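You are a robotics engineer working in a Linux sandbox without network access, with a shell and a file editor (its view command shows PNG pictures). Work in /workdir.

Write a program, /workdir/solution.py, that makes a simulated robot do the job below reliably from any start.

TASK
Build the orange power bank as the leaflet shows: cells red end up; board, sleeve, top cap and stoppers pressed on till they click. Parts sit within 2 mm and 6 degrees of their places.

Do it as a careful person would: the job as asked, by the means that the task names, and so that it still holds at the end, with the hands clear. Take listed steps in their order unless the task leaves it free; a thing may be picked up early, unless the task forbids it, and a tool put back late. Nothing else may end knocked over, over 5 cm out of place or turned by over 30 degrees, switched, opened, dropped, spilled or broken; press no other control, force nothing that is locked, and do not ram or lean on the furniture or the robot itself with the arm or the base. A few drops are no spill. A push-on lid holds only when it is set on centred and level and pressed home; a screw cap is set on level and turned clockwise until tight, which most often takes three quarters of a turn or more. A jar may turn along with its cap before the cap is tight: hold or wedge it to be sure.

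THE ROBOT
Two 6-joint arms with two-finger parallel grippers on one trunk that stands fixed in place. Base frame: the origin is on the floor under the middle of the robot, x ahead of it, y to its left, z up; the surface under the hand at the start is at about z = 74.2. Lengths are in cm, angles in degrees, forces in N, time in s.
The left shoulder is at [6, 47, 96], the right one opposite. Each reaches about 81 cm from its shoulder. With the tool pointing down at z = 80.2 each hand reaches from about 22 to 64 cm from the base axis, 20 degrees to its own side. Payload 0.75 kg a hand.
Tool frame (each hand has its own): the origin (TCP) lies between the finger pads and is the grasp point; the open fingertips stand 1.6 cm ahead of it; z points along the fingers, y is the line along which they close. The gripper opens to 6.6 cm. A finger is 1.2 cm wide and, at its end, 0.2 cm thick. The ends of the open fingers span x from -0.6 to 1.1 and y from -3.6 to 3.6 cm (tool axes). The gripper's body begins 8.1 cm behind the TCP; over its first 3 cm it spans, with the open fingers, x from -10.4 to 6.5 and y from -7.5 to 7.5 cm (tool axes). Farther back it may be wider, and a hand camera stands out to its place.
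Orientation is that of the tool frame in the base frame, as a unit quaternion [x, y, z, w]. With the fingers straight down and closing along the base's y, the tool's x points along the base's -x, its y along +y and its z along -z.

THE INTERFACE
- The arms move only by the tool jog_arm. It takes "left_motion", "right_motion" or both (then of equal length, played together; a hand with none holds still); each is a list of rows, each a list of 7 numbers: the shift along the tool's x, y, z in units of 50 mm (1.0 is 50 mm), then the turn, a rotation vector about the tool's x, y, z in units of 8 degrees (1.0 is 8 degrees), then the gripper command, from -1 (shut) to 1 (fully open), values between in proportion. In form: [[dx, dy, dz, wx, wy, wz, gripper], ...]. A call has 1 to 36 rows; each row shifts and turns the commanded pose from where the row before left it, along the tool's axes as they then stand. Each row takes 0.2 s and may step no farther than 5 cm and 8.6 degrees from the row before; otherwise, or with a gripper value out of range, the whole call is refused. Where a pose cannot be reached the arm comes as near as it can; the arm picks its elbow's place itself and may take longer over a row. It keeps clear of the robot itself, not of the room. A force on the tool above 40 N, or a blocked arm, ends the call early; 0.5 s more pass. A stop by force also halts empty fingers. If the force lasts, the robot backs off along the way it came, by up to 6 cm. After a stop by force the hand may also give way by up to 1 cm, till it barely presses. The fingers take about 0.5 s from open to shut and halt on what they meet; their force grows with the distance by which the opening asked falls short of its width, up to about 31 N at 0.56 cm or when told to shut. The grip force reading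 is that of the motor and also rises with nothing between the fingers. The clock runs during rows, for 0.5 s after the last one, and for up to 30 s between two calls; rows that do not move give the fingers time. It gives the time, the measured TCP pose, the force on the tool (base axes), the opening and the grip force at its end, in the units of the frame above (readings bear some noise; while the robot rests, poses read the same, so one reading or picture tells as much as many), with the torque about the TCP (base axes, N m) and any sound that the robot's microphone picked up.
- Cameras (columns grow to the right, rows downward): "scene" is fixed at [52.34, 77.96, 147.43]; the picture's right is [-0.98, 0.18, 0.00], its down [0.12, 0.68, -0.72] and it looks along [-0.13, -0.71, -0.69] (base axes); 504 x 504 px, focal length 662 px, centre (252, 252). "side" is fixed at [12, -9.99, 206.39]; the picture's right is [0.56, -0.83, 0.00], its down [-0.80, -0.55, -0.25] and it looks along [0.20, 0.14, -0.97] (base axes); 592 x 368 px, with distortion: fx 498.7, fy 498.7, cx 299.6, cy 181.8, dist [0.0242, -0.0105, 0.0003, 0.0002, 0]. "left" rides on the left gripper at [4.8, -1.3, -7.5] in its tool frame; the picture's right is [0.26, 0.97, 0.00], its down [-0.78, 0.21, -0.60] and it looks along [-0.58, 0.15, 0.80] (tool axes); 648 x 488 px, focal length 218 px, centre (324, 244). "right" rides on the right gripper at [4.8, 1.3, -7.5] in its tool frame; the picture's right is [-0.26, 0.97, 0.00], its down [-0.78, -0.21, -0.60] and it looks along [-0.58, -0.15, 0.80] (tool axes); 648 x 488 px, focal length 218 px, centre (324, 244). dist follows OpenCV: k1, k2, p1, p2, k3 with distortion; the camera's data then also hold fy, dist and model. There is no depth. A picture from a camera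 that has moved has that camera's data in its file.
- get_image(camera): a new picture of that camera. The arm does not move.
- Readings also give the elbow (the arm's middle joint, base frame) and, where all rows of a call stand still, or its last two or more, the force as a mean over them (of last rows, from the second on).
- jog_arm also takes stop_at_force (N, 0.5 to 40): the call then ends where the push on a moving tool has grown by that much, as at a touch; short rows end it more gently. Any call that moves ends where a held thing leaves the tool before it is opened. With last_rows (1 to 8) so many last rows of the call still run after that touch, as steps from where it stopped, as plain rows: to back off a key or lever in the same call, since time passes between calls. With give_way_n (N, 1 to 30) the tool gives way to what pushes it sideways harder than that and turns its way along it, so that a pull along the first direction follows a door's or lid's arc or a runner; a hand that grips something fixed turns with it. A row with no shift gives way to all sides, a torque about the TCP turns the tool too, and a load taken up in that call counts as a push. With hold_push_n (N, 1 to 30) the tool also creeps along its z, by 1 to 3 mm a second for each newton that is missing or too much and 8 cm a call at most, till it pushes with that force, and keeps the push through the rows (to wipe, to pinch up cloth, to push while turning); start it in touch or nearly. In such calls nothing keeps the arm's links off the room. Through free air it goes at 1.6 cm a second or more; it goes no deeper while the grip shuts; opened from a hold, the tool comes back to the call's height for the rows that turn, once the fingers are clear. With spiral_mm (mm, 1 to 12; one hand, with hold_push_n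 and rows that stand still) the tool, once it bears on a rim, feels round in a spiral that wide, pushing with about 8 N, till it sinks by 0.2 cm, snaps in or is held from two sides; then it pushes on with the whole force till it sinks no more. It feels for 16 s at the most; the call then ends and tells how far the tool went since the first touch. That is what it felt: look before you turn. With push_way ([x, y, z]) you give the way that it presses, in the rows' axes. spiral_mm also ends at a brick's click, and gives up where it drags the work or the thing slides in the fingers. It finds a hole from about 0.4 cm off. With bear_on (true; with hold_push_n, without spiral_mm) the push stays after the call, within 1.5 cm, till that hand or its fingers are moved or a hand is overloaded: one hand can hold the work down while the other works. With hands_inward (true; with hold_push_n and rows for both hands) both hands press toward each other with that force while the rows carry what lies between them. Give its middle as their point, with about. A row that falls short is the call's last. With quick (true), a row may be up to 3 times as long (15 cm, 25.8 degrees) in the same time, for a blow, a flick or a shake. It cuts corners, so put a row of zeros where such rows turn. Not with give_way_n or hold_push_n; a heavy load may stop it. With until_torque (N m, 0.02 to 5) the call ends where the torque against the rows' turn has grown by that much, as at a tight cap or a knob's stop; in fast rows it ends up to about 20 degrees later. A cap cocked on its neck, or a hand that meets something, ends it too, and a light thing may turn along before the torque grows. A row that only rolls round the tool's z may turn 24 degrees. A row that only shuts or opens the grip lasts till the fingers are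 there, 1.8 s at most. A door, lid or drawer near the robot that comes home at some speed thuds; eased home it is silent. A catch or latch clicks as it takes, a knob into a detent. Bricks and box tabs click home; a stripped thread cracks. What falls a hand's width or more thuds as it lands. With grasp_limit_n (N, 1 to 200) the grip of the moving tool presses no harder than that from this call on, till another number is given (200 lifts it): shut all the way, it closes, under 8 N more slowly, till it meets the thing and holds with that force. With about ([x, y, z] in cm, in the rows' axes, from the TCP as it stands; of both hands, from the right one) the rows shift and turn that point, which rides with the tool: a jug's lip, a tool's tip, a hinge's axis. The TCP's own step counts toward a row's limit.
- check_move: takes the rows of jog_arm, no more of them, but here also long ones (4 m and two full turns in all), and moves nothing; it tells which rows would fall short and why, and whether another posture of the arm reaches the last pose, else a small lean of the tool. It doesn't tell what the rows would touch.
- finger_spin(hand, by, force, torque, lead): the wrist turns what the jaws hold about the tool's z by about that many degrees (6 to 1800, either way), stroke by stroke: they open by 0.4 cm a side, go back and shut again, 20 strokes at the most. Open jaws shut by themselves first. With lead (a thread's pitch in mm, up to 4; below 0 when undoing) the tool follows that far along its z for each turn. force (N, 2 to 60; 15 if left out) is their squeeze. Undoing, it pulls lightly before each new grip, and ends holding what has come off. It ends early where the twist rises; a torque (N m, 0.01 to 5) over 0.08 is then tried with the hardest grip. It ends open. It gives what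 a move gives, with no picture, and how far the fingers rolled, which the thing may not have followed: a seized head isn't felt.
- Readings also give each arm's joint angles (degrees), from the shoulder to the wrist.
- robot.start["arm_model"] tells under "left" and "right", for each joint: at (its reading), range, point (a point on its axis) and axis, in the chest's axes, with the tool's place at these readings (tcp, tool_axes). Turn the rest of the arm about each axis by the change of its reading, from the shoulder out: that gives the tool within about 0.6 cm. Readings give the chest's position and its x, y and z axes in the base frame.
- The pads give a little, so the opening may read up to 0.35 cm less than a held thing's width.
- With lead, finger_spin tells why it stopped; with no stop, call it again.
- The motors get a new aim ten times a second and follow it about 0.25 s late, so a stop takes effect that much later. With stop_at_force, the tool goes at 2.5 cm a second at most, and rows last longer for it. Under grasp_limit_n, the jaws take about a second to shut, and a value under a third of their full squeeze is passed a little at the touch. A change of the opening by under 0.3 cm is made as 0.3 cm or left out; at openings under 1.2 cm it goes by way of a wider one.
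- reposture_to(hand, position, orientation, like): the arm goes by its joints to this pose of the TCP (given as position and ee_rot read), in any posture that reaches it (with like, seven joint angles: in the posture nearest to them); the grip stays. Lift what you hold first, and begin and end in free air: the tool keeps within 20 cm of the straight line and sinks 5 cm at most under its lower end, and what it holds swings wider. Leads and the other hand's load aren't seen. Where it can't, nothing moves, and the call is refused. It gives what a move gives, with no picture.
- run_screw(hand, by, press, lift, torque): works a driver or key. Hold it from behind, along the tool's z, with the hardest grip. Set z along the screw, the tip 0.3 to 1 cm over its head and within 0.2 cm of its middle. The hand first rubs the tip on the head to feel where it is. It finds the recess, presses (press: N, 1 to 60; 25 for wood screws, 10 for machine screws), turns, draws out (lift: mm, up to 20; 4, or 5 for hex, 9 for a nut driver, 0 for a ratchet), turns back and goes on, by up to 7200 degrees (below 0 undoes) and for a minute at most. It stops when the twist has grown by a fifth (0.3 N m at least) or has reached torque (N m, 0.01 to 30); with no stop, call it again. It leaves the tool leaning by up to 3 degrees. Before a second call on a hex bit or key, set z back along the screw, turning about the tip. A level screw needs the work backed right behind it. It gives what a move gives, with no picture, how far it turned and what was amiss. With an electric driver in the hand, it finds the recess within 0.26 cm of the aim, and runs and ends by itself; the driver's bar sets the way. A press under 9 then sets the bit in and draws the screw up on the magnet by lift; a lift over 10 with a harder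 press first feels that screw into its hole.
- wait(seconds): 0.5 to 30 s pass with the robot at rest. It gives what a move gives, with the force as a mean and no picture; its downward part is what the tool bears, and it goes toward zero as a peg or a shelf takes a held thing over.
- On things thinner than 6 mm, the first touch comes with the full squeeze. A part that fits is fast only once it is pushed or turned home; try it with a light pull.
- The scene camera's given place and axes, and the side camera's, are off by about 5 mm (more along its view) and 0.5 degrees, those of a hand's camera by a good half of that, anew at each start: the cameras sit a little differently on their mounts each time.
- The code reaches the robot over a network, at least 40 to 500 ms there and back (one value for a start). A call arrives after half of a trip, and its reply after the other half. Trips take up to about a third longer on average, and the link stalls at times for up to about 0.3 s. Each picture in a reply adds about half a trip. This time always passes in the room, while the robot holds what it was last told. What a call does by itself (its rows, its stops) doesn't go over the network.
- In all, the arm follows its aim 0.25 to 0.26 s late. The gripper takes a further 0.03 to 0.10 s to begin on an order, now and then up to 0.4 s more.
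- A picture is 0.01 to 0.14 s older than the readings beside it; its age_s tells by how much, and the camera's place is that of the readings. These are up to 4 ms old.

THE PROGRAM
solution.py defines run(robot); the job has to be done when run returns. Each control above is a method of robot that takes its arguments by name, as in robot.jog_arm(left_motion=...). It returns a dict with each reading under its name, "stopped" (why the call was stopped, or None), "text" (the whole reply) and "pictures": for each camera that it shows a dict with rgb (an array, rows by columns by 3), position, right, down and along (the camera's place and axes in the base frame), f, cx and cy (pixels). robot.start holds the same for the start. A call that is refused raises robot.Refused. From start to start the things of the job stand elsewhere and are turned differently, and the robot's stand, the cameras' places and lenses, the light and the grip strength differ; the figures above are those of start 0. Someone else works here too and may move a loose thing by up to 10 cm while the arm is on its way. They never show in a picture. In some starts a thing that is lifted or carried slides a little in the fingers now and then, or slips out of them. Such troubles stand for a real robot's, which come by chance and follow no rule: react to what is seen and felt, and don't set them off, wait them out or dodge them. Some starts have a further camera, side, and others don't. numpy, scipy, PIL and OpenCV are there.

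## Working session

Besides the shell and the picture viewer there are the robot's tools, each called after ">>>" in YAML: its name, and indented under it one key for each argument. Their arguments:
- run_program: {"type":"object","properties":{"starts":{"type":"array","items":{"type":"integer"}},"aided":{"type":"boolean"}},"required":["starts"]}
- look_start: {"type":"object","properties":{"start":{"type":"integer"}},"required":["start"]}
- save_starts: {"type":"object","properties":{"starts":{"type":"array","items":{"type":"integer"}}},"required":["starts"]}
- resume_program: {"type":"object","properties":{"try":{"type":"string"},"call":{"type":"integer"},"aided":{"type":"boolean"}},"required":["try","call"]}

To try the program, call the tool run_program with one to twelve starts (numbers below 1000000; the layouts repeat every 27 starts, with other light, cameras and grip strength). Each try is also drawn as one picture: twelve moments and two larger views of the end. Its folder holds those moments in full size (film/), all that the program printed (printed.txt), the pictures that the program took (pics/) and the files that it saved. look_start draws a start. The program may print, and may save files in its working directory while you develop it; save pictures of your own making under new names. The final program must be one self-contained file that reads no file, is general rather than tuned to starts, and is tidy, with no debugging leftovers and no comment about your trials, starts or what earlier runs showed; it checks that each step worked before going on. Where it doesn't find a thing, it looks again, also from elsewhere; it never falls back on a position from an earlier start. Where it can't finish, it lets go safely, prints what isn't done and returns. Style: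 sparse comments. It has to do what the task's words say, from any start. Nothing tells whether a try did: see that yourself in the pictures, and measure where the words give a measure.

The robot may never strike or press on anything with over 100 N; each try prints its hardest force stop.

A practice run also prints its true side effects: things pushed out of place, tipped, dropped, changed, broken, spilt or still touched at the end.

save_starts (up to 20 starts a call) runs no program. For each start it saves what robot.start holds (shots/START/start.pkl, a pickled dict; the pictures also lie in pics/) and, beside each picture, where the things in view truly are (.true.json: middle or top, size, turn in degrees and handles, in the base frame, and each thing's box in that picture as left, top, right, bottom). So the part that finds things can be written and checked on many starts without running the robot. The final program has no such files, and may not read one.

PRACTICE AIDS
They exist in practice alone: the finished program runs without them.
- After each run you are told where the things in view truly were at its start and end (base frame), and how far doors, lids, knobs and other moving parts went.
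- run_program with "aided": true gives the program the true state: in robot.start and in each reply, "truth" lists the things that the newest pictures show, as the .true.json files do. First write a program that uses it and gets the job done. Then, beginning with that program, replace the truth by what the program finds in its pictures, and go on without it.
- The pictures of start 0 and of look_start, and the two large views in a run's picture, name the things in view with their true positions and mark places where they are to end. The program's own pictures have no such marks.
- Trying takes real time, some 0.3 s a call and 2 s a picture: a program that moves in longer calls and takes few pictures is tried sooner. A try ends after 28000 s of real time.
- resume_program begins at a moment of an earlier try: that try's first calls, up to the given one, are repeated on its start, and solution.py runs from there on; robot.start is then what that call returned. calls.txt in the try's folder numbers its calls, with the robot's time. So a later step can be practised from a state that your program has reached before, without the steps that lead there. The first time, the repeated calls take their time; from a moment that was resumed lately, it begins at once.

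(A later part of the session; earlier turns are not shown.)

>>> run_program:
  starts: [144,145,146,147,148,149]
  aided: true

```text
start 144: the program ran to its end; ended at 1068 s after 525 calls; force stops 0; side effects: none; picture: runs/033_start144/film.png
truly, at the start (base frame, cm): cell carrier middle [35.0, 24.9, 75.4], turned -171.0 degrees; lithium cell middle [33.8, 39.0, 77.4], turned 94.0 degrees; lithium cell middle [53.0, 24.1, 77.4], turned -75.0 degrees; lithium cell middle [50.4, 31.1, 77.4], turned 77.0 degrees; lithium cell middle [34.3, 34.0, 77.4], turned -108.0 degrees; lithium cell middle [27.1, 21.3, 77.4], turned 103.0 degrees; lithium cell middle [31.5, 8.5, 77.4], turned 42.0 degrees; contact frame middle [51.9, 7.3, 74.8], turned 38.0 degrees; charger board middle [52.5, -2.4, 75.0], turned 170.0 degrees; case sleeve middle [39.5, -2.3, 76.8], turned -40.0 degrees; top cap middle [58.9, 40.8, 74.6], turned -81.0 degrees; dust stopper middle [53.9, 19.0, 74.8], turned -10.0 degrees; dust stopper middle [23.7, 34.4, 74.8], turned 16.0 degrees; upper cover middle [28.5, -14.0, 74.7], turned -90.0 degrees; back shell middle [45.5, -14.5, 75.1], turned -90.0 degrees; lower cover middle [28.5, -24.0, 74.7], turned -90.0 degrees
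truly, at the end (base frame, cm): cell carrier middle [35.0, 24.7, 75.4], turned -172.0 degrees; lithium cell middle [37.4, 23.9, 77.9], turned 64.0 degrees; lithium cell middle [37.1, 26.1, 77.9], turned -71.0 degrees; lithium cell middle [32.7, 25.5, 77.9], turned -71.0 degrees; lithium cell middle [33.0, 23.3, 77.9], turned -3.0 degrees; lithium cell middle [35.2, 23.6, 77.9], turned 54.0 degrees; lithium cell middle [34.9, 25.8, 77.9], turned 64.0 degrees; contact frame middle [35.1, 24.7, 81.3], turned -172.0 degrees; charger board middle [35.1, 24.7, 82.5], turned -173.0 degrees; case sleeve middle [35.0, 24.7, 79.1], turned 8.0 degrees; top cap middle [58.9, 40.8, 74.6], turned -81.0 degrees; dust stopper middle [53.9, 19.0, 74.8], turned -10.0 degrees; dust stopper middle [23.7, 34.4, 74.8], turned 16.0 degrees; upper cover middle [28.5, -14.0, 74.7], turned -90.0 degrees; lower cover middle [28.5, -24.0, 74.7], turned -90.0 degrees; back shell middle [45.5, -14.5, 75.1], turned -90.0 degrees
too many failures
END calls 525 t 1067.0 cpu 191

start 145: the program ran to its end; ended at 938 s after 464 calls; force stops 0; side effects: none; picture: runs/033_start145/film.png
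truly, at the start (base frame, cm): cell carrier middle [57.5, 22.6, 75.4], turned -103.0 degrees; lithium cell middle [55.7, 38.5, 77.4], turned 106.0 degrees; lithium cell middle [50.0, 24.3, 77.4], turned 100.0 degrees; lithium cell middle [52.4, 7.4, 77.4], turned 28.0 degrees; lithium cell middle [36.6, 27.4, 77.4], turned 137.0 degrees; lithium cell middle [33.8, 34.8, 77.4], turned -128.0 degrees; lithium cell middle [33.8, 11.6, 77.4], turned 8.0 degrees; contact frame middle [45.1, 3.8, 74.8], turned 167.0 degrees; charger board middle [40.1, 12.7, 75.0], turned -1.0 degrees; case sleeve middle [27.5, -4.8, 76.8], turned 166.0 degrees; top cap middle [27.4, 20.7, 74.7], turned 68.0 degrees; dust stopper middle [50.3, 40.0, 74.8], turned 61.0 degrees; dust stopper middle [46.7, 12.7, 74.8], turned -36.0 degrees; upper cover middle [28.5, -14.0, 74.7], turned -90.0 degrees; back shell middle [45.5, -14.5, 75.1], turned -90.0 degrees; flex cable middle [40.0, -24.0, 74.8], turned -90.0 degrees
truly, at the end (base frame, cm): cell carrier middle [54.9, 28.5, 75.4], turned -104.0 degrees; lithium cell middle [56.0, 28.2, 77.9], turned 88.0 degrees; lithium cell middle [53.3, 26.7, 77.9], turned 20.0 degrees; lithium cell middle [56.6, 30.3, 77.9], turned 17.0 degrees; lithium cell middle [54.4, 30.9, 77.9], turned -105.0 degrees; lithium cell middle [55.5, 26.1, 77.9], turned 18.0 degrees; lithium cell middle [53.9, 28.8, 77.9], turned 45.0 degrees; contact frame middle [54.9, 28.5, 81.3], turned 76.0 degrees; charger board middle [54.9, 28.5, 82.5], turned 75.0 degrees; case sleeve middle [54.9, 28.5, 79.1], turned -104.0 degrees; top cap middle [54.9, 28.5, 83.4], turned -104.0 degrees; dust stopper middle [55.4, 30.5, 84.0], turned 76.0 degrees; dust stopper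 middle [54.4, 26.6, 84.0], turned 77.0 degrees; speaker box middle [28.5, -37.0, 75.2], turned -90.0 degrees; camera window middle [28.0, -31.0, 75.1], turned -90.0 degrees; board cleaner cap middle [15.0, 71.3, 111.6], turned 0.0 degrees
The power bank is built.
END calls 464 t 937.5 cpu 96

start 146: the program ran to its end; ended at 1645 s after 1060 calls; force stops 0; side effects: none; picture: runs/033_start146/film.png
truly, at the start (base frame, cm): cell carrier middle [55.5, 18.1, 75.4], turned -15.0 degrees; lithium cell middle [58.3, 46.4, 77.4], turned 176.0 degrees; lithium cell middle [63.2, 22.9, 77.4], turned -109.0 degrees; lithium cell middle [59.7, 28.6, 77.4], turned 40.0 degrees; lithium cell middle [41.3, 44.3, 77.4], turned -51.0 degrees; lithium cell middle [31.4, 25.7, 77.4], turned 143.0 degrees; lithium cell middle [35.8, 18.4, 77.4], turned 22.0 degrees; contact frame middle [40.2, 25.8, 74.8], turned -53.0 degrees; charger board middle [33.1, 8.9, 75.0], turned 81.0 degrees; case sleeve middle [55.0, 0.0, 76.8], turned -5.0 degrees; top cap middle [30.5, 18.9, 74.7], turned 90.0 degrees; dust stopper middle [38.7, 14.8, 74.8], turned 87.0 degrees; dust stopper middle [42.4, 12.7, 74.8], turned 3.0 degrees; upper cover middle [33.5, -9.0, 74.7], turned -90.0 degrees; lower cover middle [33.5, -19.0, 74.7], turned -90.0 degrees; back shell middle [50.5, -9.5, 75.1], turned -90.0 degrees
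truly, at the end (base frame, cm): cell carrier middle [40.1, 35.5, 75.4], turned -5.0 degrees; lithium cell middle [40.2, 36.6, 77.9], turned -105.0 degrees; lithium cell middle [38.0, 36.7, 77.9], turned 5.0 degrees; lithium cell middle [42.4, 36.4, 77.9], turned 28.0 degrees; lithium cell middle [42.2, 34.2, 77.9], turned -47.0 degrees; lithium cell middle [37.8, 34.6, 77.9], turned 167.0 degrees; lithium cell middle [40.0, 34.4, 77.9], turned 48.0 degrees; contact frame middle [40.1, 35.5, 81.3], turned -5.0 degrees; charger board middle [40.1, 35.5, 82.5], turned -5.0 degrees; case sleeve middle [40.1, 35.5, 79.1], turned 175.0 degrees; top cap middle [40.1, 35.5, 83.4], turned 175.0 degrees; dust stopper middle [38.1, 35.7, 84.0], turned -5.0 degrees; dust stopper middle [42.1, 35.3, 84.0], turned -7.0 degrees; speaker box middle [33.5, -32.0, 75.2], turned -90.0 degrees; camera window middle [33.0, -26.0, 75.1], turned -90.0 degrees; lower cover middle [33.5, -19.0, 74.7], turned -90.0 degrees
The power bank is built.
END calls 1060 t 1644.7 cpu 245

start 147: the program ran to its end; ended at 1889 s after 1158 calls; force stops 1, the hardest at 40 N; side effects: bk stop0 is still touched; picture: runs/033_start147/film.png
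truly, at the start (base frame, cm): cell carrier middle [50.9, 15.5, 75.4], turned 19.0 degrees; lithium cell middle [56.2, 47.7, 77.4], turned -75.0 degrees; lithium cell middle [63.1, 21.4, 77.4], turned -39.0 degrees; lithium cell middle [49.8, 25.5, 77.4], turned 115.0 degrees; lithium cell middle [37.7, 39.8, 77.4], turned 160.0 degrees; lithium cell middle [31.3, 37.4, 77.4], turned 42.0 degrees; lithium cell middle [41.7, 19.3, 77.4], turned -9.0 degrees; contact frame middle [52.0, 3.9, 74.8], turned -85.0 degrees; charger board middle [38.9, 10.4, 75.0], turned -80.0 degrees; case sleeve middle [61.1, 5.8, 76.8], turned -90.0 degrees; top cap middle [46.4, 48.8, 74.7], turned 89.0 degrees; dust stopper middle [37.7, -2.7, 74.8], turned -139.0 degrees; dust stopper middle [44.7, 1.8, 74.8], turned 173.0 degrees; upper cover middle [33.5, -9.0, 74.7], turned -90.0 degrees; lower cover middle [33.5, -19.0, 74.7], turned -90.0 degrees; back shell middle [50.5, -9.5, 75.1], turned -90.0 degrees
truly, at the end (base frame, cm): cell carrier middle [40.3, 27.2, 75.4], turned -175.0 degrees; lithium cell middle [38.2, 25.9, 77.9], turned 103.0 degrees; lithium cell middle [38.0, 28.1, 77.9], turned 30.0 degrees; lithium cell middle [42.6, 26.3, 77.9], turned 148.0 degrees; lithium cell middle [42.4, 28.5, 77.9], turned 40.0 degrees; lithium cell middle [40.4, 26.1, 77.9], turned 3.0 degrees; contact frame middle [40.3, 27.2, 81.3], turned -174.0 degrees; charger board middle [40.3, 27.2, 82.5], turned -174.0 degrees; case sleeve middle [40.3, 27.2, 79.0], turned 6.0 degrees; top cap middle [40.3, 27.2, 83.4], turned 6.0 degrees; dust stopper middle [38.3, 27.1, 85.6], turned 37.0 degrees; dust stopper middle [42.3, 27.4, 84.0], turned -177.0 degrees; speaker box middle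 [33.5, -32.0, 75.2], turned -90.0 degrees; camera window middle [33.0, -26.0, 75.1], turned -90.0 degrees; upper cover middle [33.5, -9.0, 74.7], turned -90.0 degrees; back shell middle [50.5, -9.5, 75.1], turned -90.0 degrees
too many failures
END calls 1158 t 1889.0 cpu 162

start 148: the program ran to its end; ended at 838 s after 442 calls; force stops 0; side effects: none; picture: runs/033_start148/film.png
truly, at the start (base frame, cm): cell carrier middle [50.1, 12.2, 75.4], turned 14.0 degrees; lithium cell middle [47.0, 34.5, 77.4], turned -90.0 degrees; lithium cell middle [57.0, 28.9, 77.4], turned 108.0 degrees; lithium cell middle [43.3, 18.7, 77.4], turned -133.0 degrees; lithium cell middle [38.0, 37.0, 77.4], turned 179.0 degrees; lithium cell middle [35.8, 32.8, 77.4], turned 71.0 degrees; lithium cell middle [37.7, 21.6, 77.4], turned 87.0 degrees; contact frame middle [42.0, -0.1, 74.8], turned -103.0 degrees; charger board middle [30.6, -2.7, 75.4], turned -50.0 degrees; case sleeve middle [58.1, -2.3, 76.8], turned 61.0 degrees; top cap middle [29.0, 32.3, 74.7], turned -103.0 degrees; dust stopper middle [48.1, 2.1, 74.8], turned 65.0 degrees; dust stopper middle [43.1, 6.8, 74.8], turned -63.0 degrees; upper cover middle [28.5, -14.0, 74.7], turned -90.0 degrees; back shell middle [45.5, -14.5, 75.1], turned -90.0 degrees; flex cable middle [40.0, -24.0, 74.8], turned -90.0 degrees
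truly, at the end (base frame, cm): cell carrier middle [54.5, 38.8, 75.4], turned -104.0 degrees; lithium cell middle [54.0, 41.2, 77.9], turned 58.0 degrees; lithium cell middle [56.1, 40.7, 77.9], turned -13.0 degrees; lithium cell middle [52.9, 36.9, 77.9], turned -125.0 degrees; lithium cell middle [53.4, 39.1, 77.9], turned 131.0 degrees; lithium cell middle [55.5, 38.5, 77.9], turned 58.0 degrees; contact frame middle [54.5, 38.8, 81.3], turned 75.0 degrees; charger board middle [54.5, 38.8, 82.5], turned -105.0 degrees; case sleeve middle [54.5, 38.8, 79.1], turned -105.0 degrees; top cap middle [54.5, 38.8, 83.4], turned 75.0 degrees; dust stopper middle [54.0, 36.9, 84.0], turned 74.0 degrees; dust stopper middle [55.0, 40.7, 84.0], turned -105.0 degrees; speaker box middle [28.5, -37.0, 75.2], turned -90.0 degrees; camera window middle [28.0, -31.0, 75.1], turned -90.0 degrees; lower cover middle [28.5, -24.0, 74.7], turned -90.0 degrees; flex cable middle [40.0, -24.0, 74.8], turned -90.0 degrees
The power bank is built.
END calls 442 t 837.5 cpu 103

start 149: the program ran to its end; ended at 693 s after 417 calls; force stops 0; side effects: none; picture: runs/033_start149/film.png
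truly, at the start (base frame, cm): cell carrier middle [42.8, 18.9, 75.4], turned -141.0 degrees; lithium cell middle [53.8, 30.0, 77.4], turned 82.0 degrees; lithium cell middle [54.1, 35.4, 77.4], turned 140.0 degrees; lithium cell middle [56.7, 12.1, 77.4], turned 180.0 degrees; lithium cell middle [31.9, 32.3, 77.4], turned 50.0 degrees; lithium cell middle [31.2, 37.4, 77.4], turned 164.0 degrees; lithium cell middle [36.1, 27.9, 77.4], turned -104.0 degrees; contact frame middle [53.5, 19.2, 74.8], turned 39.0 degrees; charger board middle [31.3, 15.9, 75.7], turned 41.0 degrees; case sleeve middle [44.1, 7.7, 76.8], turned -84.0 degrees; top cap middle [53.5, 45.5, 74.7], turned 95.0 degrees; dust stopper middle [26.2, 33.3, 74.8], turned 60.0 degrees; dust stopper middle [28.8, 5.8, 74.8], turned -98.0 degrees; upper cover middle [28.5, -9.0, 74.7], turned -90.0 degrees; back shell middle [45.5, -9.5, 75.1], turned -90.0 degrees; flex cable middle [40.0, -19.0, 74.8], turned -90.0 degrees
truly, at the end (base frame, cm): cell carrier middle [43.2, 18.8, 75.4], turned -141.0 degrees; lithium cell middle [40.8, 18.3, 77.9], turned -19.0 degrees; lithium cell middle [44.2, 21.0, 77.9], turned -160.0 degrees; lithium cell middle [45.6, 19.3, 77.9], turned 140.0 degrees; lithium cell middle [43.9, 17.9, 77.9], turned 46.0 degrees; lithium cell middle [42.1, 16.6, 77.9], turned 27.0 degrees; lithium cell middle [42.5, 19.6, 77.9], turned -111.0 degrees; contact frame middle [43.2, 18.8, 81.3], turned 39.0 degrees; charger board middle [43.2, 18.8, 82.5], turned 39.0 degrees; case sleeve middle [43.2, 18.8, 79.1], turned -141.0 degrees; top cap middle [43.2, 18.8, 83.4], turned 39.0 degrees; dust stopper middle [44.7, 20.0, 84.0], turned 42.0 degrees; dust stopper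 middle [41.6, 17.5, 84.0], turned -142.0 degrees; speaker box middle [28.5, -32.0, 75.2], turned -90.0 degrees; camera window middle [28.0, -26.0, 75.1], turned -90.0 degrees; lower cover middle [28.5, -19.0, 74.7], turned -90.0 degrees
The power bank is built.
END calls 417 t 692.7 cpu 90
```

```bash
cd /workdir; ./sm 033; grep -c "anchor refused" runs/033*/log.txt
```

```text
--- runs/033_start144
98:== cell 5 4.7 [33.63 33.95 74.2 ] lean 0 1.8 0.0
102: TEXT stopped in row 5 (left hand): the held thing left the tool
103:!! cell 5 the cell did not come up with the hand
131:== cell 5 4.7 [33.61 33.81 74.17] lean 0 1.8 0.0
170:== restage frame left 11.2 [51.24 7.15 74.23] -> [41.45 12.05 74.2 ] [0. 0. 1.] lean 12 skew -10
192:== restage board right 15.4 [51.9 -2.52 74.21] -> [24.95 3.05 74.2 ] [0. 0. 1.] lean 18 skew 0
194:== restage board right 15.5 [51.9 -2.52 74.21] -> [24.95 3.05 74.2 ] [0. 0. 1.] lean 18 skew 0
218:== restage sleeve left 36.0 [41.63 0.86 76.82] -> [47.53 12.13 76.8 ] [0. 1. 0.] lean 32 skew 0
226:== restage sleeve left 13.5 [47.74 11.94 76.86] -> [42.95 12.05 74.2 ] [0. 0. 1.] lean 45 skew 0
234:== sleeve 3.6 [42.95 12. 74.27] lean 0 5.2 0.0
266:!! top cap the cap cannot be reached
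272:!! top cap the cap cannot be reached
278:!! top cap the cap cannot be reached
284:!! top cap the cap cannot be reached
290:!! top cap the cap cannot be reached
296:!! top cap the cap cannot be reached
302:!! top cap the cap cannot be reached
--- runs/033_start145
35:== restage carrier left 21.5 [56.93 21.64 74.21] -> [53.45 27.8 74.2 ] [0. 0. 1.] lean 0 skew 0
178:== restage sleeve left 15.4 [25.28 -9.72 76.82] -> [39.95 5.3 74.2 ] [0. 0. 1.] lean 52 skew 0
241:== stopper 2 3.3 [50.02 39.12 74.25] lean 6 1.0 0.0
256: TEXT heard: pop
--- runs/033_start146
66:== restage carrier left 10.2 [56.77 19.55 74.2 ] -> [39.05 36.95 74.2 ] [0. 0. 1.] lean 0 skew 0
136:== cell 5 4.6 [60.7 30.12 74.2 ] lean 12 1.8 0.0
142:!! cell 5 the cell is not seen in the fingers
158:== cell 5 4.5 [45.07 18.98 74.21] lean 6 1.8 0.0
177:== cell 6 5.8 [64.34 24.45 74.19] lean 18 1.8 0.0
181:!! cell 6 the fingers missed the cell
207:== cell 6 6.9 [64.37 24.49 74.15] lean 24 1.8 0.0
226:== restage frame left 4.9 [41.2 26.95 74.22] -> [46.55 20.45 74.2 ] [0. 0. 1.] lean 0 skew 0
264:== restage sleeve right 29.6 [56.84 5.63 76.8 ] -> [48.05 6.95 74.2 ] [0. 0. 1.] lean 32 skew 0
266:== restage sleeve right 29.0 [56.84 5.63 76.8 ] -> [48.05 6.95 74.2 ] [0. 0. 1.] lean 32 skew 0
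335:== stopper 1 2.6 [43.24 8.79 74.14] lean 0 1.8 0.0
369:!! stopper 1 the stopper does not go in
377:== stopper 1 2.3 [47.39 21.33 74.21] lean 0 1.8 0.0
408:!! stopper 1 the stopper does not go in
416:== stopper 1 2.3 [47.37 21.33 74.2 ] lean 0 1.8 0.0
450:!! stopper 1 the stopper does not go in
458:== stopper 1 2.3 [45.34 21.77 74.21] lean 0 1.8 0.0
462:!! stopper 1 the fingers missed the stopper
487:== stopper 1 2.7 [45.35 21.75 74.16] lean 0 1.0 0.0
--- runs/033_start147
36:== restage carrier left 5.8 [51.12 15.93 74.2 ] -> [38. 30.05 74.2 ] [0. 0. 1.] lean 6 skew 0
187:== restage sleeve left 14.2 [65.81 6.23 76.82] -> [47. 16.55 74.2 ] [0. 0. 1.] lean 45 skew 0
249:== stopper 1 3.7 [44.96 2.07 74.15] lean 6 1.8 0.0
268: TEXT heard: snap, pop
275:== stopper 2 17.0 [38.44 -4.39 74.47] lean 54 1.8 2.0
306:!! stopper 2 the stopper does not go in
313:== stopper 2 13.8 [44.71 14.97 74.7 ] lean 42 1.8 2.0
341:!! stopper 2 the stopper does not go in
348:== stopper 2 13.7 [44.71 15.35 74.72] lean 42 1.8 2.0
376:!! stopper 2 the stopper does not go in
385:== stopper 2 2.4 [44.8 15.57 74.2 ] lean 0 1.0 0.0
416:!! stopper 2 the stopper does not go in
423:== stopper 2 2.4 [30.49 12.25 74.2 ] lean 0 1.8 0.0
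451:!! stopper 2 the stopper does not go in
458:== stopper 2 2.4 [29.93 12.19 74.2 ] lean 0 1.8 0.0
463:!! stopper 2 the stopper is not seen in the fingers
470:== stopper 2 2.3 [30.31 12.32 74.2 ] lean 0 1.8 0.0
493: TEXT stopped in row 2 (left hand): the force on the tool passed its limit at 40 N (the readings are from after the stop)
494:!! stopper 2 the hand met something
505:== stopper 2 2.3 [30.93 8.39 74.19] lean 0 1.8 0.0
510:!! stopper 2 the stopper is not seen in the fingers
--- runs/033_start148
36:== restage carrier left 11.3 [49.58 11.85 74.2 ] -> [53.45 38.75 74.2 ] [0. 0. 1.] lean 6 skew 0
177:== restage sleeve left 39.4 [53.8 -0.68 76.81] -> [41.08 17.45 76.8 ] [0. 1. 0.] lean 32 skew 0
185:== restage sleeve left 14.9 [41.27 17.28 76.88] -> [39.95 13.25 74.2 ] [0. 0. 1.] lean 32 skew 0
--- runs/033_start149
167:== restage sleeve left 15.1 [47.53 8.27 76.8 ] -> [40.7 5.3 74.2] [0. 0. 1.] lean 45 skew 0
runs/033_start144/log.txt:0
runs/033_start145/log.txt:0
runs/033_start146/log.txt:0
runs/033_start147/log.txt:0
runs/033_start148/log.txt:0
runs/033_start149/log.txt:0
```

```bash
cd /workdir && W=170 ./lg 033_start144 "== sleeve 3.6" 50; head -40 runs/033_start144/log.txt | cut -c1-170
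```

```text
== sleeve 3.6 [42.95 12.   74.27] lean 0 5.2 0.0
  see sleeve #101 [ 0.04  0.02 -0.  ] [ 0.3  0.2 -0. ] 0.93 119
  grip [-0.08  0.04 -0.06] [ 0.03  0.1  -0.03] 5.11 28.7
  held sleeve #102 [-0.07  0.1  -0.05] [-0.1  0.1  0. ] 0.92 116
  held sleeve #103 [ 0.01  0.02 -0.54] [ 0.1 -0.6 -0.4] 0.71 106
  stack stack #103 [-0.02  0.04  0.01] [ 0.  -0.   0.3] 0.78 267
  above [-0.01 -0.02  0.05]
  enter [ 0.1  -0.13 -0.08] [-6.1  4.6 -0.4]
  lower [-0.03 -0.06  1.67] [-2.   2.  -1.5]
  held sleeve #104 [-0.02 -0.02 -0.13] [0.1 0.3 0.1] 0.91 86
  seen [-0.06 -0.07  1.54  0.76  1.04  0.6 ]
   push 6 [-0.2  0.8  2.9] [ 0.09 -0.05 -0.02] 1.82 False
   push 12 [0.6 0.6 8.3] [ 0.09 -0.05 -0.07] 1.77 False
   push 18 [-3.1  1.2 12.3] [-0.22 -0.04 -0.21] 1.64 False
   push 24 [-1.2  0.1 15.6] [-0.49 -0.05 -0.37] 1.47 False
   push 30 [-2.9  0.2 20.2] [-0.73 -0.06 -0.51] 1.33 False
  placed sleeve #105 [-0.4  -0.1   1.12] [ 2.1 -3.3  0.5] 0.91 66
   push 6 [ 2.3 -1.3  3.7] [ 0.02 -0.05 -0.02] 1.46 False
   push 12 [ 2.4 -0.9 13.9] [-0.11  0.06 -0.14] 1.34 False
   push 18 [-1.3  0.7 13.4] [-0.18  0.1  -0.18] 1.30 False
   push 24 [ 1.5 -1.8 17.5] [-0.26  0.14 -0.23] 1.24 False
   push 30 [ 0.6 -0.2 24.7] [-0.3   0.18 -0.31] 1.17 False
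   push 33 [ 0.  -1.1 24.9] [-0.37  0.19 -0.35] 1.13 False
   push 36 [-0.1 -1.1 28.4] [-0.46  0.23 -0.44] 1.04 False
  pushed 0.69 [-0.6  0.9 -0.4] False
  placed sleeve #106 [-0.05 -0.15  0.31] [-0.2  0.2 -0.8] 0.97 83
   TEXT heard: snap
   push 6 [-2.2  3.3 18.3] [-0.07  0.05 -0.11] 0.46 True
  pushed 0.22 [-1.1  1.5  0.2] True
  placed sleeve #107 [-0.04 -0.11  0.02] [-0.  0. -1.] 0.83 69
#### done 10 call 460 t 880.8
!!  top cap the cap cannot be reached
   at call 460
!!  top cap the cap cannot be reached
   at call 470
!!  top cap the cap cannot be reached
   at call 481
!!  top cap the cap cannot be reached
   at call 492
!!  top cap the cap cannot be reached
   at call 503
!!  top cap the cap cannot be reached
   at call 514
!!  top cap the cap cannot be reached
   at call 525
     hint sleeve [38.92 -2.38 77.26] [-0.01  1.    0.01] 0.85 442
     hint cell [30.85  8.48 77.67] [ 0.   -0.01  1.  ] 0.70 455
     hint cell [52.44 23.99 77.87] [ 0.01 -0.    1.  ] 0.74 365
     hint cell [26.42 21.21 77.59] [ 0.01 -0.01  1.  ] 0.65 495
     hint cell [33.7  33.93 77.66] [ 0.01 -0.01  1.  ] 0.73 425
     hint cell [33.22 39.01 77.65] [ 0.01 -0.    1.  ] 0.77 461
     hint cell [49.78 31.04 77.85] [0. 0. 1.] 0.64 451
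     hint carrier [58.22 40.76 74.81] [-0.03  0.01  1.  ] 0.23 800
     hint carrier [34.42 24.9  75.72] [0.01 0.   1.  ] 0.84 736
     hint cap [58.35 40.73 75.15] [-0.01  0.06  1.  ] 0.88 369
     there? sleeve [41.63  0.86 76.82] 0.86 442
     there? cell [33.14 39.04 74.2 ] 0.78 459
     there? cell [33.63 33.95 74.2 ] 0.75 427
     there? cell [30.77  8.39 74.19] 0.71 454
     there? cell [52.44 23.97 74.2 ] 0.74 369
     there? cell [26.35 21.2  74.2 ] 0.67 494
     there? cell [49.75 31.05 74.2 ] 0.64 452
     there? carrier [34.31 24.88 74.21] 0.87 825
     there? cap [58.31 40.79 74.16] 0.89 362
     hint frame [51.24  7.15 74.83] [ 0. -0.  1.] 0.79 1000
     hint board [51.9  -2.52 75.01] [0. 0. 1.] 0.80 500
     hint stopper [23.01 34.38 74.81] [0. 0. 1.] 0.73 206
     hint stopper [23.01 34.38 74.81] [0. 0. 1.] 0.74 206
     hint stopper [53.24 18.9  74.8 ] [0. 0. 1.] 0.75 202
     hint stopper [53.24 18.9  74.81] [-0. -0.  1.] 0.67 246
  inspect140598608899120 stopper #18 [0.   0.   0.01] [ -0.3  -0.2 179.3] 0.67 246
  inspect140598612144208 stopper #18 [0.   0.   0.01] [ -0.3  -0.2 179.3] 0.67 246
  inspect140598612144592 stopper #18 [0.   0.   0.01] [ -0.3  -0.2 179.3] 0.67 246
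  inspect140598623352656 stopper #18 [0.   0.   0.01] [ -0.3  -0.2 179.3] 0.67 246
     hint stopper [23.   34.39 74.83] [-0.  0.  1.] 0.73 222
  inspect140598608926464 stopper #22 [-0.01  0.02  0.01] [ 0.   0.  -1.5] 0.73 222
  inspect140598609277200 stopper #22 [-0.01  0.02  0.01] [ 0.   0.  -1.5] 0.73 222
  inspect140598888336272 stopper #22 [-0.01  0.02  0.01] [ 0.   0.  -1.5] 0.73 222
  inspect140598611584656 stopper #22 [-0.01  0.02  0.01] [ 0.   0.  -1.5] 0.73 222
#### done 0 call 48 t 134.2
  site 0.8563239570659902
#### done 1 call 48 t 134.2
== cell 1 0.8 [30.77  8.39 74.19] lean 0 1.8 0.0
  see cell #23 [-0.04  0.06  0.  ] [-0.1  0.1  0. ] 0.69 83
  grip [-0.02  0.06  0.03] [-0.13  0.18 -0.06] 1.72 29.4 bias [[-0.03  0.08 -0.33 -0.05 -0.07 -0.1 ]
```

```bash
cd /workdir && W=170 ./lg 033_start146 "== stopper 1 2.6" 130
```

```text
== stopper 1 2.6 [43.24  8.79 74.14] lean 0 1.8 0.0
  see stopper #135 [-0.02 -0.02  0.01] [ 0.1 -0.1 -0.4] 0.71 56
  grip [ 0.24 -0.22  0.19] [-0.12  0.34 -0.41] 1.64 29.1
  held stopper #136 [0.04 0.01 0.02] [-0.3 -5.1  0.6] 0.99 31
  stack stack #136 [-0.01  0.01  0.01] [0. 0. 0.] 0.61 99
  above [ 0.17 -0.01  0.02]
  enter [ 0.43 -0.    0.33] [-5.5  1.7  2.2]
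  lower [ 0.79 -0.03  0.29] [-0.3 -0.1 11.8]
  held stopper #137 [-0.02  0.    0.08] [ 0.  -0.1 -0. ] 0.97 29
  seen [ 0.76 -0.04  0.36  0.1  -0.62 -0.26]
  held stopper #138 [-0.02  0.01  0.04] [-0.   0.1  0. ] 0.98 29
  stack stack #138 [-0.01  0.04  0.02] [ 0.   0.  -0.4] 0.64 98
  above [ 0.03 -0.02 -0.04]
  enter [ 0.5  -0.06  0.4 ] [-7.1  2.   5.7]
  held stopper #139 [ 0.03  0.   -0.08] [ 0.  -0.3 -0. ] 0.94 29
  stack stack #139 [0.75 0.16 0.02] [ 0.   0.  -5.7] 0.66 95
  above [ 0.08 -0.04  0.08]
  enter [ 0.71 -0.18  0.68] [-7.   2.3 11.1]
  held stopper #140 [-0.01  0.    0.03] [ 0.   0.1 -0. ] 0.99 28
  stack stack #140 [-0.03  0.02  0.01] [ 0.   0.  -0.1] 0.60 98
  above [ 0.04 -0.05  0.03]
  enter [ 0.56 -0.1   0.74] [-8.2  2.3 11.1]
  held stopper #141 [-0.02 -0.    0.03] [ 0.1  0.5 -0.1] 0.98 29
  stack stack #141 [ 0.07 -0.02  0.01] [ 0.   0.  -0.1] 0.60 98
  above [-0.06  0.01 -0.04]
  enter [ 0.53 -0.19  0.38] [-6.7  1.6  3.3]
  lower [ 0.95 -0.    0.39] [ 0.2  0.2 11.1]
  held stopper #142 [0.   0.   0.03] [ 0.  -0.2 -0.1] 0.98 28
  seen [ 0.95 -0.12  0.42 -0.06 -0.78 -0.03]
  held stopper #143 [ 0.01 -0.   -0.03] [-0.1 -0.6  0.2] 0.99 28
  stack stack #143 [-0.08 -0.04  0.02] [0.  0.  0.7] 0.63 99
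  above [ 0.03 -0.05  0.02]
  enter [ 0.74 -0.17  0.77] [-8.   2.1 11.4]
!!  stopper 1 the stopper does not go in
   at call 612
  held stopper #144 [ 0.    0.   -0.01] [0.  0.2 0. ] 0.99 28
  put (array([46.55, 21.95, 74.2 ]), array([0., 0., 1.]))
  held stopper #149 [ 0.02 -0.01 -0.02] [-2.1 -2.1 -0.2] 0.81 28
  see stopper #150 [-0.09  0.01  0.01] [-0.1 -0.1 -0.1] 0.89 47
== stopper 1 2.3 [47.39 21.33 74.21] lean 0 1.8 0.0
  see stopper #151 [-0.02  0.02  0.  ] [-0.1 -0.1  0.2] 0.90 50
  grip [ 0.26 -0.17  0.18] [ 0.15  0.29 -0.  ] 1.64 29.0
  held stopper #152 [ 0.02 -0.01 -0.02] [-0.4 -4.7 -0.2] 0.97 33
  stack stack #152 [-0.02 -0.    0.02] [0.  0.  0.2] 0.61 97
  above [ 0.21 -0.06  0.12]
  enter [ 0.66 -0.13  0.61] [-7.5  2.9  7.6]
  held stopper #153 [-0.01 -0.02  0.04] [-0.1 -0.4  0.1] 0.98 32
  stack stack #153 [0.03 0.01 0.01] [ 0.   0.  -0.1] 0.62 100
  above [ 0.1  -0.02  0.04]
  enter [ 0.79 -0.15  0.67] [-7.9  1.6  7.6]
  held stopper #154 [-0.01 -0.    0.03] [ 0.  -0.1  0. ] 0.98 33
  stack stack #154 [ 0.01 -0.01  0.02] [0. 0. 0.] 0.62 99
  above [ 0.24 -0.09  0.1 ]
  enter [ 0.28 -0.05  0.66] [-3.9  0.2 16.3]
  held stopper #155 [-0.   -0.    0.01] [ 0.  -0.1  0. ] 0.98 33
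  stack stack #155 [-0.01 -0.01  0.01] [ 0.   0.  -0.1] 0.62 99
  above [ 0.01  0.01 -0.02]
  enter [ 0.71 -0.1   0.74] [-8.2  3.  10.3]
  held stopper #156 [-0.   -0.    0.01] [ 0.  -0.   0.1] 0.99 33
  stack stack #156 [-0.02 -0.02  0.01] [0.  0.  0.1] 0.62 99
  above [0.1  0.   0.09]
  enter [ 0.62 -0.06  0.75] [-7.4  2.5  9. ]
  held stopper #157 [-0.   -0.    0.01] [ 0. -0.  0.] 0.99 33
  stack stack #157 [-0.    0.01  0.01] [ 0.   0.  -0.1] 0.62 99
  above [ 0.11 -0.03  0.13]
  enter [ 0.47 -0.03  0.36] [-7.3  3.1  4. ]
  lower [ 0.82 -0.09  0.35] [ 0.5  0.6 10.6]
  held stopper #158 [-0.02 -0.    0.08] [0.1 0.3 0. ] 0.98 32
  seen [ 0.78 -0.18  0.42 -0.12 -0.35  0.05]
!!  stopper 1 the stopper does not go in
   at call 778
  held stopper #159 [ 0.01  0.   -0.04] [-0.  -0.4  0.1] 0.99 33
  put (array([46.55, 21.95, 74.2 ]), array([0., 0., 1.]))
  held stopper #164 [ 0.04 -0.01 -0.08] [ 1.3  1.2 -0.1] 0.77 33
  see stopper #165 [-0.03 -0.01  0.  ] [-0.1 -0.1 -1. ] 0.77 48
== stopper 1 2.3 [47.37 21.33 74.2 ] lean 0 1.8 0.0
  see stopper #166 [-0.02  0.03  0.  ] [-0.  -0.   1.1] 0.89 50
  grip [ 0.09 -0.1   0.1 ] [ 0.3   0.25 -0.23] 1.64 28.9
  held stopper #167 [-0.02  0.    0.06] [-0.1 -1.2 -0.1] 0.90 35
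  stack stack #167 [0.09 0.03 0.01] [ 0.   0.  -1.4] 0.52 107
  above [ 0.06 -0.08  0.03]
  enter [ 0.45 -0.12  0.61] [-7.9  1.3  8.8]
  held stopper #168 [ 0.03 -0.01  0.  ] [-0.7 -4.5  0.2] 1.00 27
  stack stack #168 [0.03 0.02 0.01] [ 0.   0.  -0.2] 0.60 98
  above [-0.03 -0.01  0.04]
  enter [ 0.37 -0.09  0.32] [-7.4  3.   2.3]
  lower [ 0.7  -0.05  0.27] [ 2.6 -0.7 11. ]
  held stopper #169 [-0.03  0.    0.12] [-0.  -0.1  0. ] 0.94 27
  seen [ 0.65 -0.15  0.39 -0.3  -0.64 -0.02]
  held stopper #170 [-0.01  0.   -0.02] [ 0.1  0.5 -0.1] 1.00 26
  stack stack #170 [ 0.05 -0.05  0.01] [0.  0.  0.3] 0.59 98
  above [ 0.01 -0.04  0.02]
  enter [ 0.59 -0.1   0.74] [-8.   1.6  8.2]
  held stopper #171 [ 0.02 -0.   -0.03] [-0.1 -0.8  0.1] 1.00 27
  stack stack #171 [-0.05 -0.01  0.01] [0.  0.  0.3] 0.60 98
  above [0.04 0.03 0.06]
  enter [ 0.56 -0.09  0.76] [-7.   3.9 10.3]
  held stopper #172 [-0.01  0.    0.01] [ 0.1  0.7 -0.1] 0.98 27
  stack stack #172 [ 0.03 -0.01  0.02] [0. 0. 0.] 0.64 97
  above [ 0.06 -0.04  0.01]
  enter [ 0.45 -0.18  0.37] [-7.8  1.2  4.7]
  lower [ 0.7  -0.03  0.39] [-2.6  0.1 11.1]
  held stopper #173 [-0.01  0.    0.08] [-0.  -0.3  0.1] 0.96 26
  seen [ 0.68 -0.12  0.47 -0.04 -0.14  0.2 ]
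  held stopper #174 [-0.    0.   -0.04] [ 0.1  0.4 -0.1] 1.00 26
  stack stack #174 [ 0.02 -0.12  0.01] [0.  0.  2.4] 0.57 98
  above [-0.05  0.05  0.02]
  enter [0.4  0.03 0.42] [-4.   3.3  6.7]
!!  stopper 1 the stopper does not go in
   at call 881
  held stopper #175 [ 0.02 -0.   -0.04] [-0.1 -0.6  0.1] 1.00 26
  put (array([45.05, 21.95, 74.2 ]), array([0., 0., 1.]))
  held stopper #180 [ 0.02 -0.03 -0.04] [-2.4 -2.4  0. ] 0.76 27
  see stopper #181 [-0.11  0.08  0.01] [-0.  -0.   0.7] 0.91 46
== stopper 1 2.3 [45.34 21.77 74.21] lean 0 1.8 0.0
  see stopper #182 [-0.03  0.01  0.  ] [-0.1 -0.1 -0.8] 0.89 50
  grip [ 0.39 -0.24  0.28] [ 0.32  0.35 -0.07] 3.38 0.1
!!  stopper 1 the fingers missed the stopper
   at call 913
     hint stopper [45.35 21.75 74.79] [0. 0. 1.] 0.75 175
     hint stopper [25.81 19.6  74.9 ] [-0.  1.  0.] 0.50 83
     hint stopper [45.35 21.75 74.79] [-0. -0.  1.] 0.75 175
     hint stopper [25.16 27.81 74.9 ] [-0.  1.  0.] 0.54 28
     hint stopper [42.45 -2.36 74.8 ] [-0. -0. -1.] 0.57 57
     hint stopper [26.04  7.59 74.9 ] [-0.  1.  0.] 0.45 27
     hint stopper [25.58 33.15 74.5 ] [-1. -0. -0.] 0.40 51
     hint stopper [62.96 -2.56 74.5 ] [-1.  0. -0.] 0.34 138
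     hint stopper [42.93 35.64 83.83] [ 0.29 -0.07  0.95] 0.58 67
     hint stopper [39.3  37.12 84.  ] [-0.03  0.18  0.98] 0.71 21
     hint stopper [45.35 21.75 74.79] [-0. -0.  1.] 0.75 175
```

```bash
cd /workdir && for s in 144 145 146 147 148 149; do echo $s; grep -A1 " grip " runs/033_start$s/log.txt | grep -v "^--" | paste - - | sed -E 's/\s+/ /g' | awk 'NR%3==0' | cut -c1-170; done; cat dev/harness.py
```

```text
144
 grip [ 0.08 -0.05 0.03] [-0.23 0.12 -0. ] 1.72 29.3 bias [[-0.14 -0.1 -0.03 0.03 -0.2 -0.17] [-0.09 -0.26 -0.02 0.02 -0.05 -0.03]]
 grip [ 0.05 0.01 -0.02] [ 0.16 0.11 -0.05] 1.72 29.1 bias [[ 0.11 0.2 -0.27 -0.08 0.01 -0.02] [ 0.15 0.22 -0.33 -0.03 0.06 -0.03]]
 grip [ 0.04 -0.09 0.01] [0.37 0.24 0.1 ] 4.6 29.0 bias [[ 0.11 0.09 -0.33 -0.01 -0.09 0.07] [ 0.13 -0.05 -0.45 -0.05 -0.07 0. ]]
 grip [ 0.02 0.04 -0.05] [0. 0.19 0.03] 0.12 29.1 bias [[ 0.15 0.18 -0.67 0.04 -0.06 0.08] [ 0.18 0.18 -0.61 0.06 -0.02 0.06]]
145
 grip [-0.03 0.01 0.04] [-0.25 0.22 0.17] 1.7 32.9 bias [[ 0.08 0.18 -0.58 -0.08 -0.19 -0.1 ] [-0.07 0.16 -0.54 -0.01 -0.12 0. ]]
 grip [ 0.01 -0.08 0. ] [0.29 0.17 0.14] 1.7 32.8 bias [[-0.06 0.23 -0.58 -0.08 -0.05 0.07] [-0.08 0.28 -0.58 -0.14 -0.02 0.04]]
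 grip [ 0.07 -0.08 0.06] [-0.07 0.3 -0.16] 4.52 33.1 bias [[-0.03 -0.09 -0.41 -0.07 -0.17 -0.19] [-0.15 -0.12 -0.03 -0.1 -0.02 -0.22]]
 grip [ 0.06 -0.1 0.05] [-0.23 -0.4 -0.13] 5.08 32.5 bias [[-0.22 0.09 -0.45 -0.01 -0.17 -0.35] [-0.3 0.13 -0.22 -0.01 0.03 -0.36]]
146
 grip [-0.07 0.09 -0.08] [ 0.01 -0.09 -0.14] 1.7 29.2 bias [[-0.22 0.11 0.37 0.02 -0.61 -0.12] [-0.04 0.11 0.19 0.14 -0.53 -0.06]]
 grip [ 0.04 0.01 -0.07] [ 0.13 0.26 -0.18] 1.68 28.8 bias [[-0.06 -0.09 0.15 0.12 -0.55 -0.01] [-0.08 -0.3 0.07 0.12 -0.53 0.02]]
 grip [ 0.08 -0.11 0.14] [0.08 0. 0.39] 1.7 28.7 bias [[-0.13 -0.8 0.8 0.15 -0.6 -0.04] [-0.11 -0.8 0.8 0.22 -0.73 0.07]]
 grip [-0.19 0.03 0.01] [ 0.05 0.15 -0.24] 4.54 28.8 bias [[-0.12 -0.5 0.38 0.19 -0.37 0.09] [ 0.1 -0.69 0.44 0.16 -0.36 0.07]]
 grip [ 0.06 0.08 -0.01] [ 0.02 -0.03 -0.32] 5.08 29.0 bias [[-0.08 -0.57 0.62 0.23 -0.36 0.13] [ 0.37 -0.36 0.47 0.21 -0.26 0.09]]
 grip [ 0.09 -0.1 0.1 ] [ 0.3 0.25 -0.23] 1.64 28.9 bias [[-0.26 -0.75 0.8 0.32 -0.8 0.06] [-0.02 -0.67 0.8 0.3 -0.8 -0. ]]
 grip [ 0.13 -0.07 0.09] [-0.18 -0.08 -0.13] 0.86 29.1 bias [[-0.39 -0.76 0.8 0.48 -0.61 -0.45] [ 0.07 -0.72 0.8 0.41 -0.61 -0.25]]
147
 grip [-0.1 -0.06 -0.04] [-0.15 0.07 0.21] 1.7 33.1 bias [[ 0.1 -0.31 -0.34 -0.18 0.08 0.13] [ 0.15 -0.31 -0.37 -0.11 0. 0.16]]
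 grip [-0.04 -0.03 -0.03] [ 0.08 -0.04 -0.11] 1.7 33.0 bias [[ 0.01 0.09 -0.3 -0.15 0.01 0.05] [-0.05 0.28 -0.41 -0.13 0.1 0.12]]
 grip [-0.01 -0.04 0.07] [-0.06 -0.11 0.13] 4.51 33.2 bias [[ 0. -0.02 -0.14 -0.08 0.07 0.03] [ 0.01 -0.24 -0.4 -0.01 -0.11 -0.06]]
 grip [-0.08 0.01 -0.03] [-0.25 0.08 0.01] 5.09 32.8 bias [[-0.09 0.13 -0.65 -0.16 -0.2 -0.12] [-0.15 0.33 -0.38 -0.15 -0.13 -0.08]]
 grip [ 0.01 -0.11 0.07] [-0.15 0.13 -0.21] 1.6 32.6 bias [[-0.17 0.06 -0.35 0.12 0.32 0.06] [ 0.04 0.11 -0.4 0.04 0.25 -0.05]]
 grip [ 0.01 0.01 -0.07] [ 0.08 0.23 -0.51] 1.6 32.8 bias [[ 0.8 0.02 -0.65 -0.46 -0.2 0.8 ] [ 0.8 0.34 -0.27 -0.3 -0.09 0.8 ]]
 grip [ 0.08 -0.01 -0.05] [0.09 0.1 0.67] 1.6 32.8 bias [[ 0. 0.01 -0.22 -0.18 0.12 0.39] [ 0.17 -0.19 -0.38 -0.05 0.08 0.51]]
148
 grip [ 0.04 -0.05 0.02] [-0.05 0.18 0.08] 1.67 32.9 bias [[-0.15 -0.09 -0.25 0.14 0.08 -0.3 ] [-0.22 -0.21 -0.3 0.18 0.18 -0.19]]
 grip [ 0.08 0.01 -0.01] [ 0.13 0.23 -0.2 ] 1.67 33.3 bias [[-0.23 0.07 -0.42 0.1 0.12 -0.39] [-0.38 -0.06 -0.65 0.1 0.28 -0.31]]
 grip [ 0.04 -0.15 -0.03] [ 0.1 0.11 -0.1 ] 4.52 33.3 bias [[-0.22 -0.69 -0.08 0.04 0.05 -0.45] [-0.17 -0.58 0.8 0.09 0.28 -0.28]]
 grip [-0.13 0.03 -0.05] [ 0.24 -0.02 -0.04] 5.09 32.7 bias [[-0.05 -0.18 -0.08 -0.03 -0.2 -0.18] [-0.15 -0.18 -0.2 -0.04 -0.1 -0.02]]
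 grip [-0.07 -0.03 0.25] [-0.1 0.15 -0.02] 0.84 33.1 bias [[-0.08 0.23 -0.68 0.03 -0.05 -0.2 ] [-0.12 -0.03 -0.53 -0.02 0.09 -0.15]]
149
 grip [0.04 0.07 0.04] [-0.03 0.15 0.03] 1.68 33.5 bias [[-0.06 -0.02 -0.3 -0.07 -0.14 -0.13] [-0. 0.14 -0.28 0.08 -0.15 -0.02]]
 grip [ 0.09 0.06 -0.19] [-0.01 0. -0.14] 1.71 32.7 bias [[ 0.01 0.13 -0.52 0.03 0.01 -0.14] [ 0.01 0.2 -0.77 0.13 0.03 -0.04]]
 grip [ 0. -0.04 -0. ] [-0.34 -0.36 0.27] 0.12 32.7 bias [[ 0.01 0.09 -0.56 -0.03 -0.07 0.01] [ 0.1 0.17 -0.4 0.01 -0.1 0.04]]
 grip [0. 0.07 0.02] [-0.22 0.05 -0.17] 0.84 32.9 bias [[-0.16 0.09 -0.59 -0.01 -0.28 -0.07] [-0.14 0.26 -0.35 0.04 -0.33 -0.01]]
import os; os.environ['OPENBLAS_NUM_THREADS']='1'
import sys; sys.path[:0]=['/workdir/src','/workdir/dev','/workdir']
import pickle,time,numpy as np,cv2
cv2.setNumThreads(1)
np.set_printoptions(precision=2,suppress=True,linewidth=170)
class Proxy:
    def __init__(s,robot,n=0): s.r=robot;s.n=n;s.start=robot.start;s.Refused=robot.Refused;s.truth=[];s.last=robot.start
    def __getattr__(s,name):
        if name.startswith('__') or name=='r': raise AttributeError(name)
        f=getattr(s.r,name)
        def g(**kw):
            s.n+=1;out=f(**kw);s.last=out if 't' in out else s.last
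            if s.n>1900: raise SystemExit('too many calls')
            return out
        return g
    def __getstate__(s): return {'n':s.n}
```

```bash
cd /workdir && grep -E -A1 "^==| grip |TEXT" runs/033_start146/log.txt | grep -vE "^--|  see|  held|hint|push" | sed -E 's/\s+/ /g; s/grip.*bias//' | cut -c1-110 | head -90; grep -n "def trace" -A16 src/*.py dev/*.py | head -40
```

```text
== restage carrier left 10.2 [56.77 19.55 74.2 ] -> [39.05 36.95 74.2 ] [0. 0. 1.] lean 0 skew 0
  [[-0.1 -0.09 0.44 -0.01 -0.51 -0.05]
 [ 0.03 -0.39 0.34 0.13 -0.4 0.05]]
== cell 1 0.8 [36.89 19.39 74.2 ] lean 0 1.8 0.0
  [[-0.1 0.14 0.21 0.02 -0.62 -0.07]
 [ 0.04 0.09 0.13 0.16 -0.54 0.02]]
== cell 2 1.4 [41.89 45.52 74.2 ] lean 0 1.8 0.0
  [[-0.22 0.11 0.37 0.02 -0.61 -0.12]
 [-0.04 0.11 0.19 0.14 -0.53 -0.06]]
== cell 3 2.0 [32.35 26.57 74.2 ] lean 0 1.8 0.0
  [[-0.14 0.16 0.12 0.09 -0.69 -0.13]
 [-0.08 0.2 0.17 0.19 -0.55 -0.03]]
== cell 4 1.9 [59.01 48.01 74.2 ] lean 0 1.8 0.0
  [[-0.09 -0.12 0.47 0.06 -0.61 -0.03]
 [ 0.01 -0.34 0.34 0.15 -0.56 0.08]]
== cell 5 4.6 [60.7 30.12 74.2 ] lean 12 1.8 0.0
  [[-0.06 -0.09 0.15 0.12 -0.55 -0.01]
 [-0.08 -0.3 0.07 0.12 -0.53 0.02]]
== cell 5 4.5 [45.07 18.98 74.21] lean 6 1.8 0.0
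  [[ 0. -0.14 0.18 0.11 -0.38 0.08]
 [ 0.05 -0.23 -0.01 0.11 -0.47 0.16]]
== cell 6 5.8 [64.34 24.45 74.19] lean 18 1.8 0.0
  [[-0.07 -0.17 0.51 0.22 -0.45 0.06]
 [-0.01 -0.34 0.28 0.17 -0.52 0.07]]
== cell 6 6.9 [64.37 24.49 74.15] lean 24 1.8 0.0
  [[-0.13 -0.8 0.8 0.15 -0.6 -0.04]
 [-0.11 -0.8 0.8 0.22 -0.73 0.07]]
== restage frame left 4.9 [41.2 26.95 74.22] -> [46.55 20.45 74.2 ] [0. 0. 1.] lean 0 skew 0
  [[-0.09 -0.46 0.76 0.17 -0.48 0.08]
 [ 0.01 -0.53 0.64 0.12 -0.55 0.07]]
== contact frame 2.6 [46.83 20.31 74.24] lean 0 4.7 0.0
  [[-0.12 -0.8 0.8 0.22 -0.51 0.08]
 [-0.03 -0.8 0.8 0.13 -0.52 0.03]]
== board 2.0 [34.38 9.74 74.19] lean 0 4.7 0.0
  [[-0.12 -0.5 0.38 0.19 -0.37 0.09]
 [ 0.1 -0.69 0.44 0.16 -0.36 0.07]]
 TEXT heard: snap
== restage sleeve right 29.6 [56.84 5.63 76.8 ] -> [48.05 6.95 74.2 ] [0. 0. 1.] lean 32 skew 0
 right (array([0.3 , 0.64]), 748) [ 0.13 0.18 0.48 1.33 -0.56 1.36 0. 0.33 -0.16 0.52 0.62 0. 2.33 1.1 -0.52 0
== restage sleeve right 29.0 [56.84 5.63 76.8 ] -> [48.05 6.95 74.2 ] [0. 0. 1.] lean 32 skew 0
  [[ 0.01 0.02 -0.63 0.08 -0.02 -0.01]
 [ 0.02 0.06 -0.42 0.11 0.03 0.02]]
== sleeve 4.1 [48.18 7.04 74.22] lean 6 5.2 0.0
  [[-0.17 -0.8 0.8 0.21 -0.43 0.14]
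 [ 0.08 -0.8 0.8 0.15 -0.25 0.1 ]]
 TEXT heard: snap
== top cap 6.9 [31.53 19.78 74.2 ] lean 0 5.2 0.0
  [[-0.08 -0.57 0.62 0.23 -0.36 0.13]
 [ 0.37 -0.36 0.47 0.21 -0.26 0.09]]
 TEXT heard: snap
== stopper 1 2.6 [43.24 8.79 74.14] lean 0 1.8 0.0
  [[-0.04 -0.8 0.8 0.14 -0.61 0.11]
 [ 0.1 -0.8 0.8 0.18 -0.51 0.17]]
== stopper 1 2.3 [47.39 21.33 74.21] lean 0 1.8 0.0
  [[-0.25 -0.8 0.8 0.24 -0.8 0.06]
 [ 0.07 -0.8 0.8 0.25 -0.8 0.11]]
== stopper 1 2.3 [47.37 21.33 74.2 ] lean 0 1.8 0.0
  [[-0.26 -0.75 0.8 0.32 -0.8 0.06]
 [-0.02 -0.67 0.8 0.3 -0.8 -0. ]]
== stopper 1 2.3 [45.34 21.77 74.21] lean 0 1.8 0.0
  [[-0.45 -0.8 0.8 0.37 -0.8 -0.22]
 [-0.26 -0.79 0.8 0.37 -0.8 -0.19]]
== stopper 1 2.7 [45.35 21.75 74.16] lean 0 1.0 0.0
  [[-0.43 -0.75 0.8 0.39 -0.78 -0.31]
 [-0.25 -0.71 0.8 0.42 -0.8 -0.1 ]]
 TEXT heard: snap
== stopper 2 4.2 [39.84 15.8 74.15] lean 0 1.0 0.0
  [[-0.39 -0.76 0.8 0.48 -0.61 -0.45]
 [ 0.07 -0.72 0.8 0.41 -0.61 -0.25]]
 TEXT heard: snap
src/a_geom.py:123:def trace(arm, reply):  #DBG
src/a_geom.py-124-    odd = [l for l in reply["text"].splitlines() if not l.startswith(("left_", "right_", "t:", "chest"))]  #DBG
src/a_geom.py-125-    odd = [l for l in odd if l.strip() not in ("done", "") and "force on the tool changed" not in l and "joints allow" not in l and "stops so far" not in l]  #DBG
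src/a_geom.py-126-    if odd: note("   TEXT", " | ".join(odd)[:300])  #DBG
src/a_geom.py-127-    arm.grip_force = reply[arm.side + "_gripper_force"]  #DBG
```

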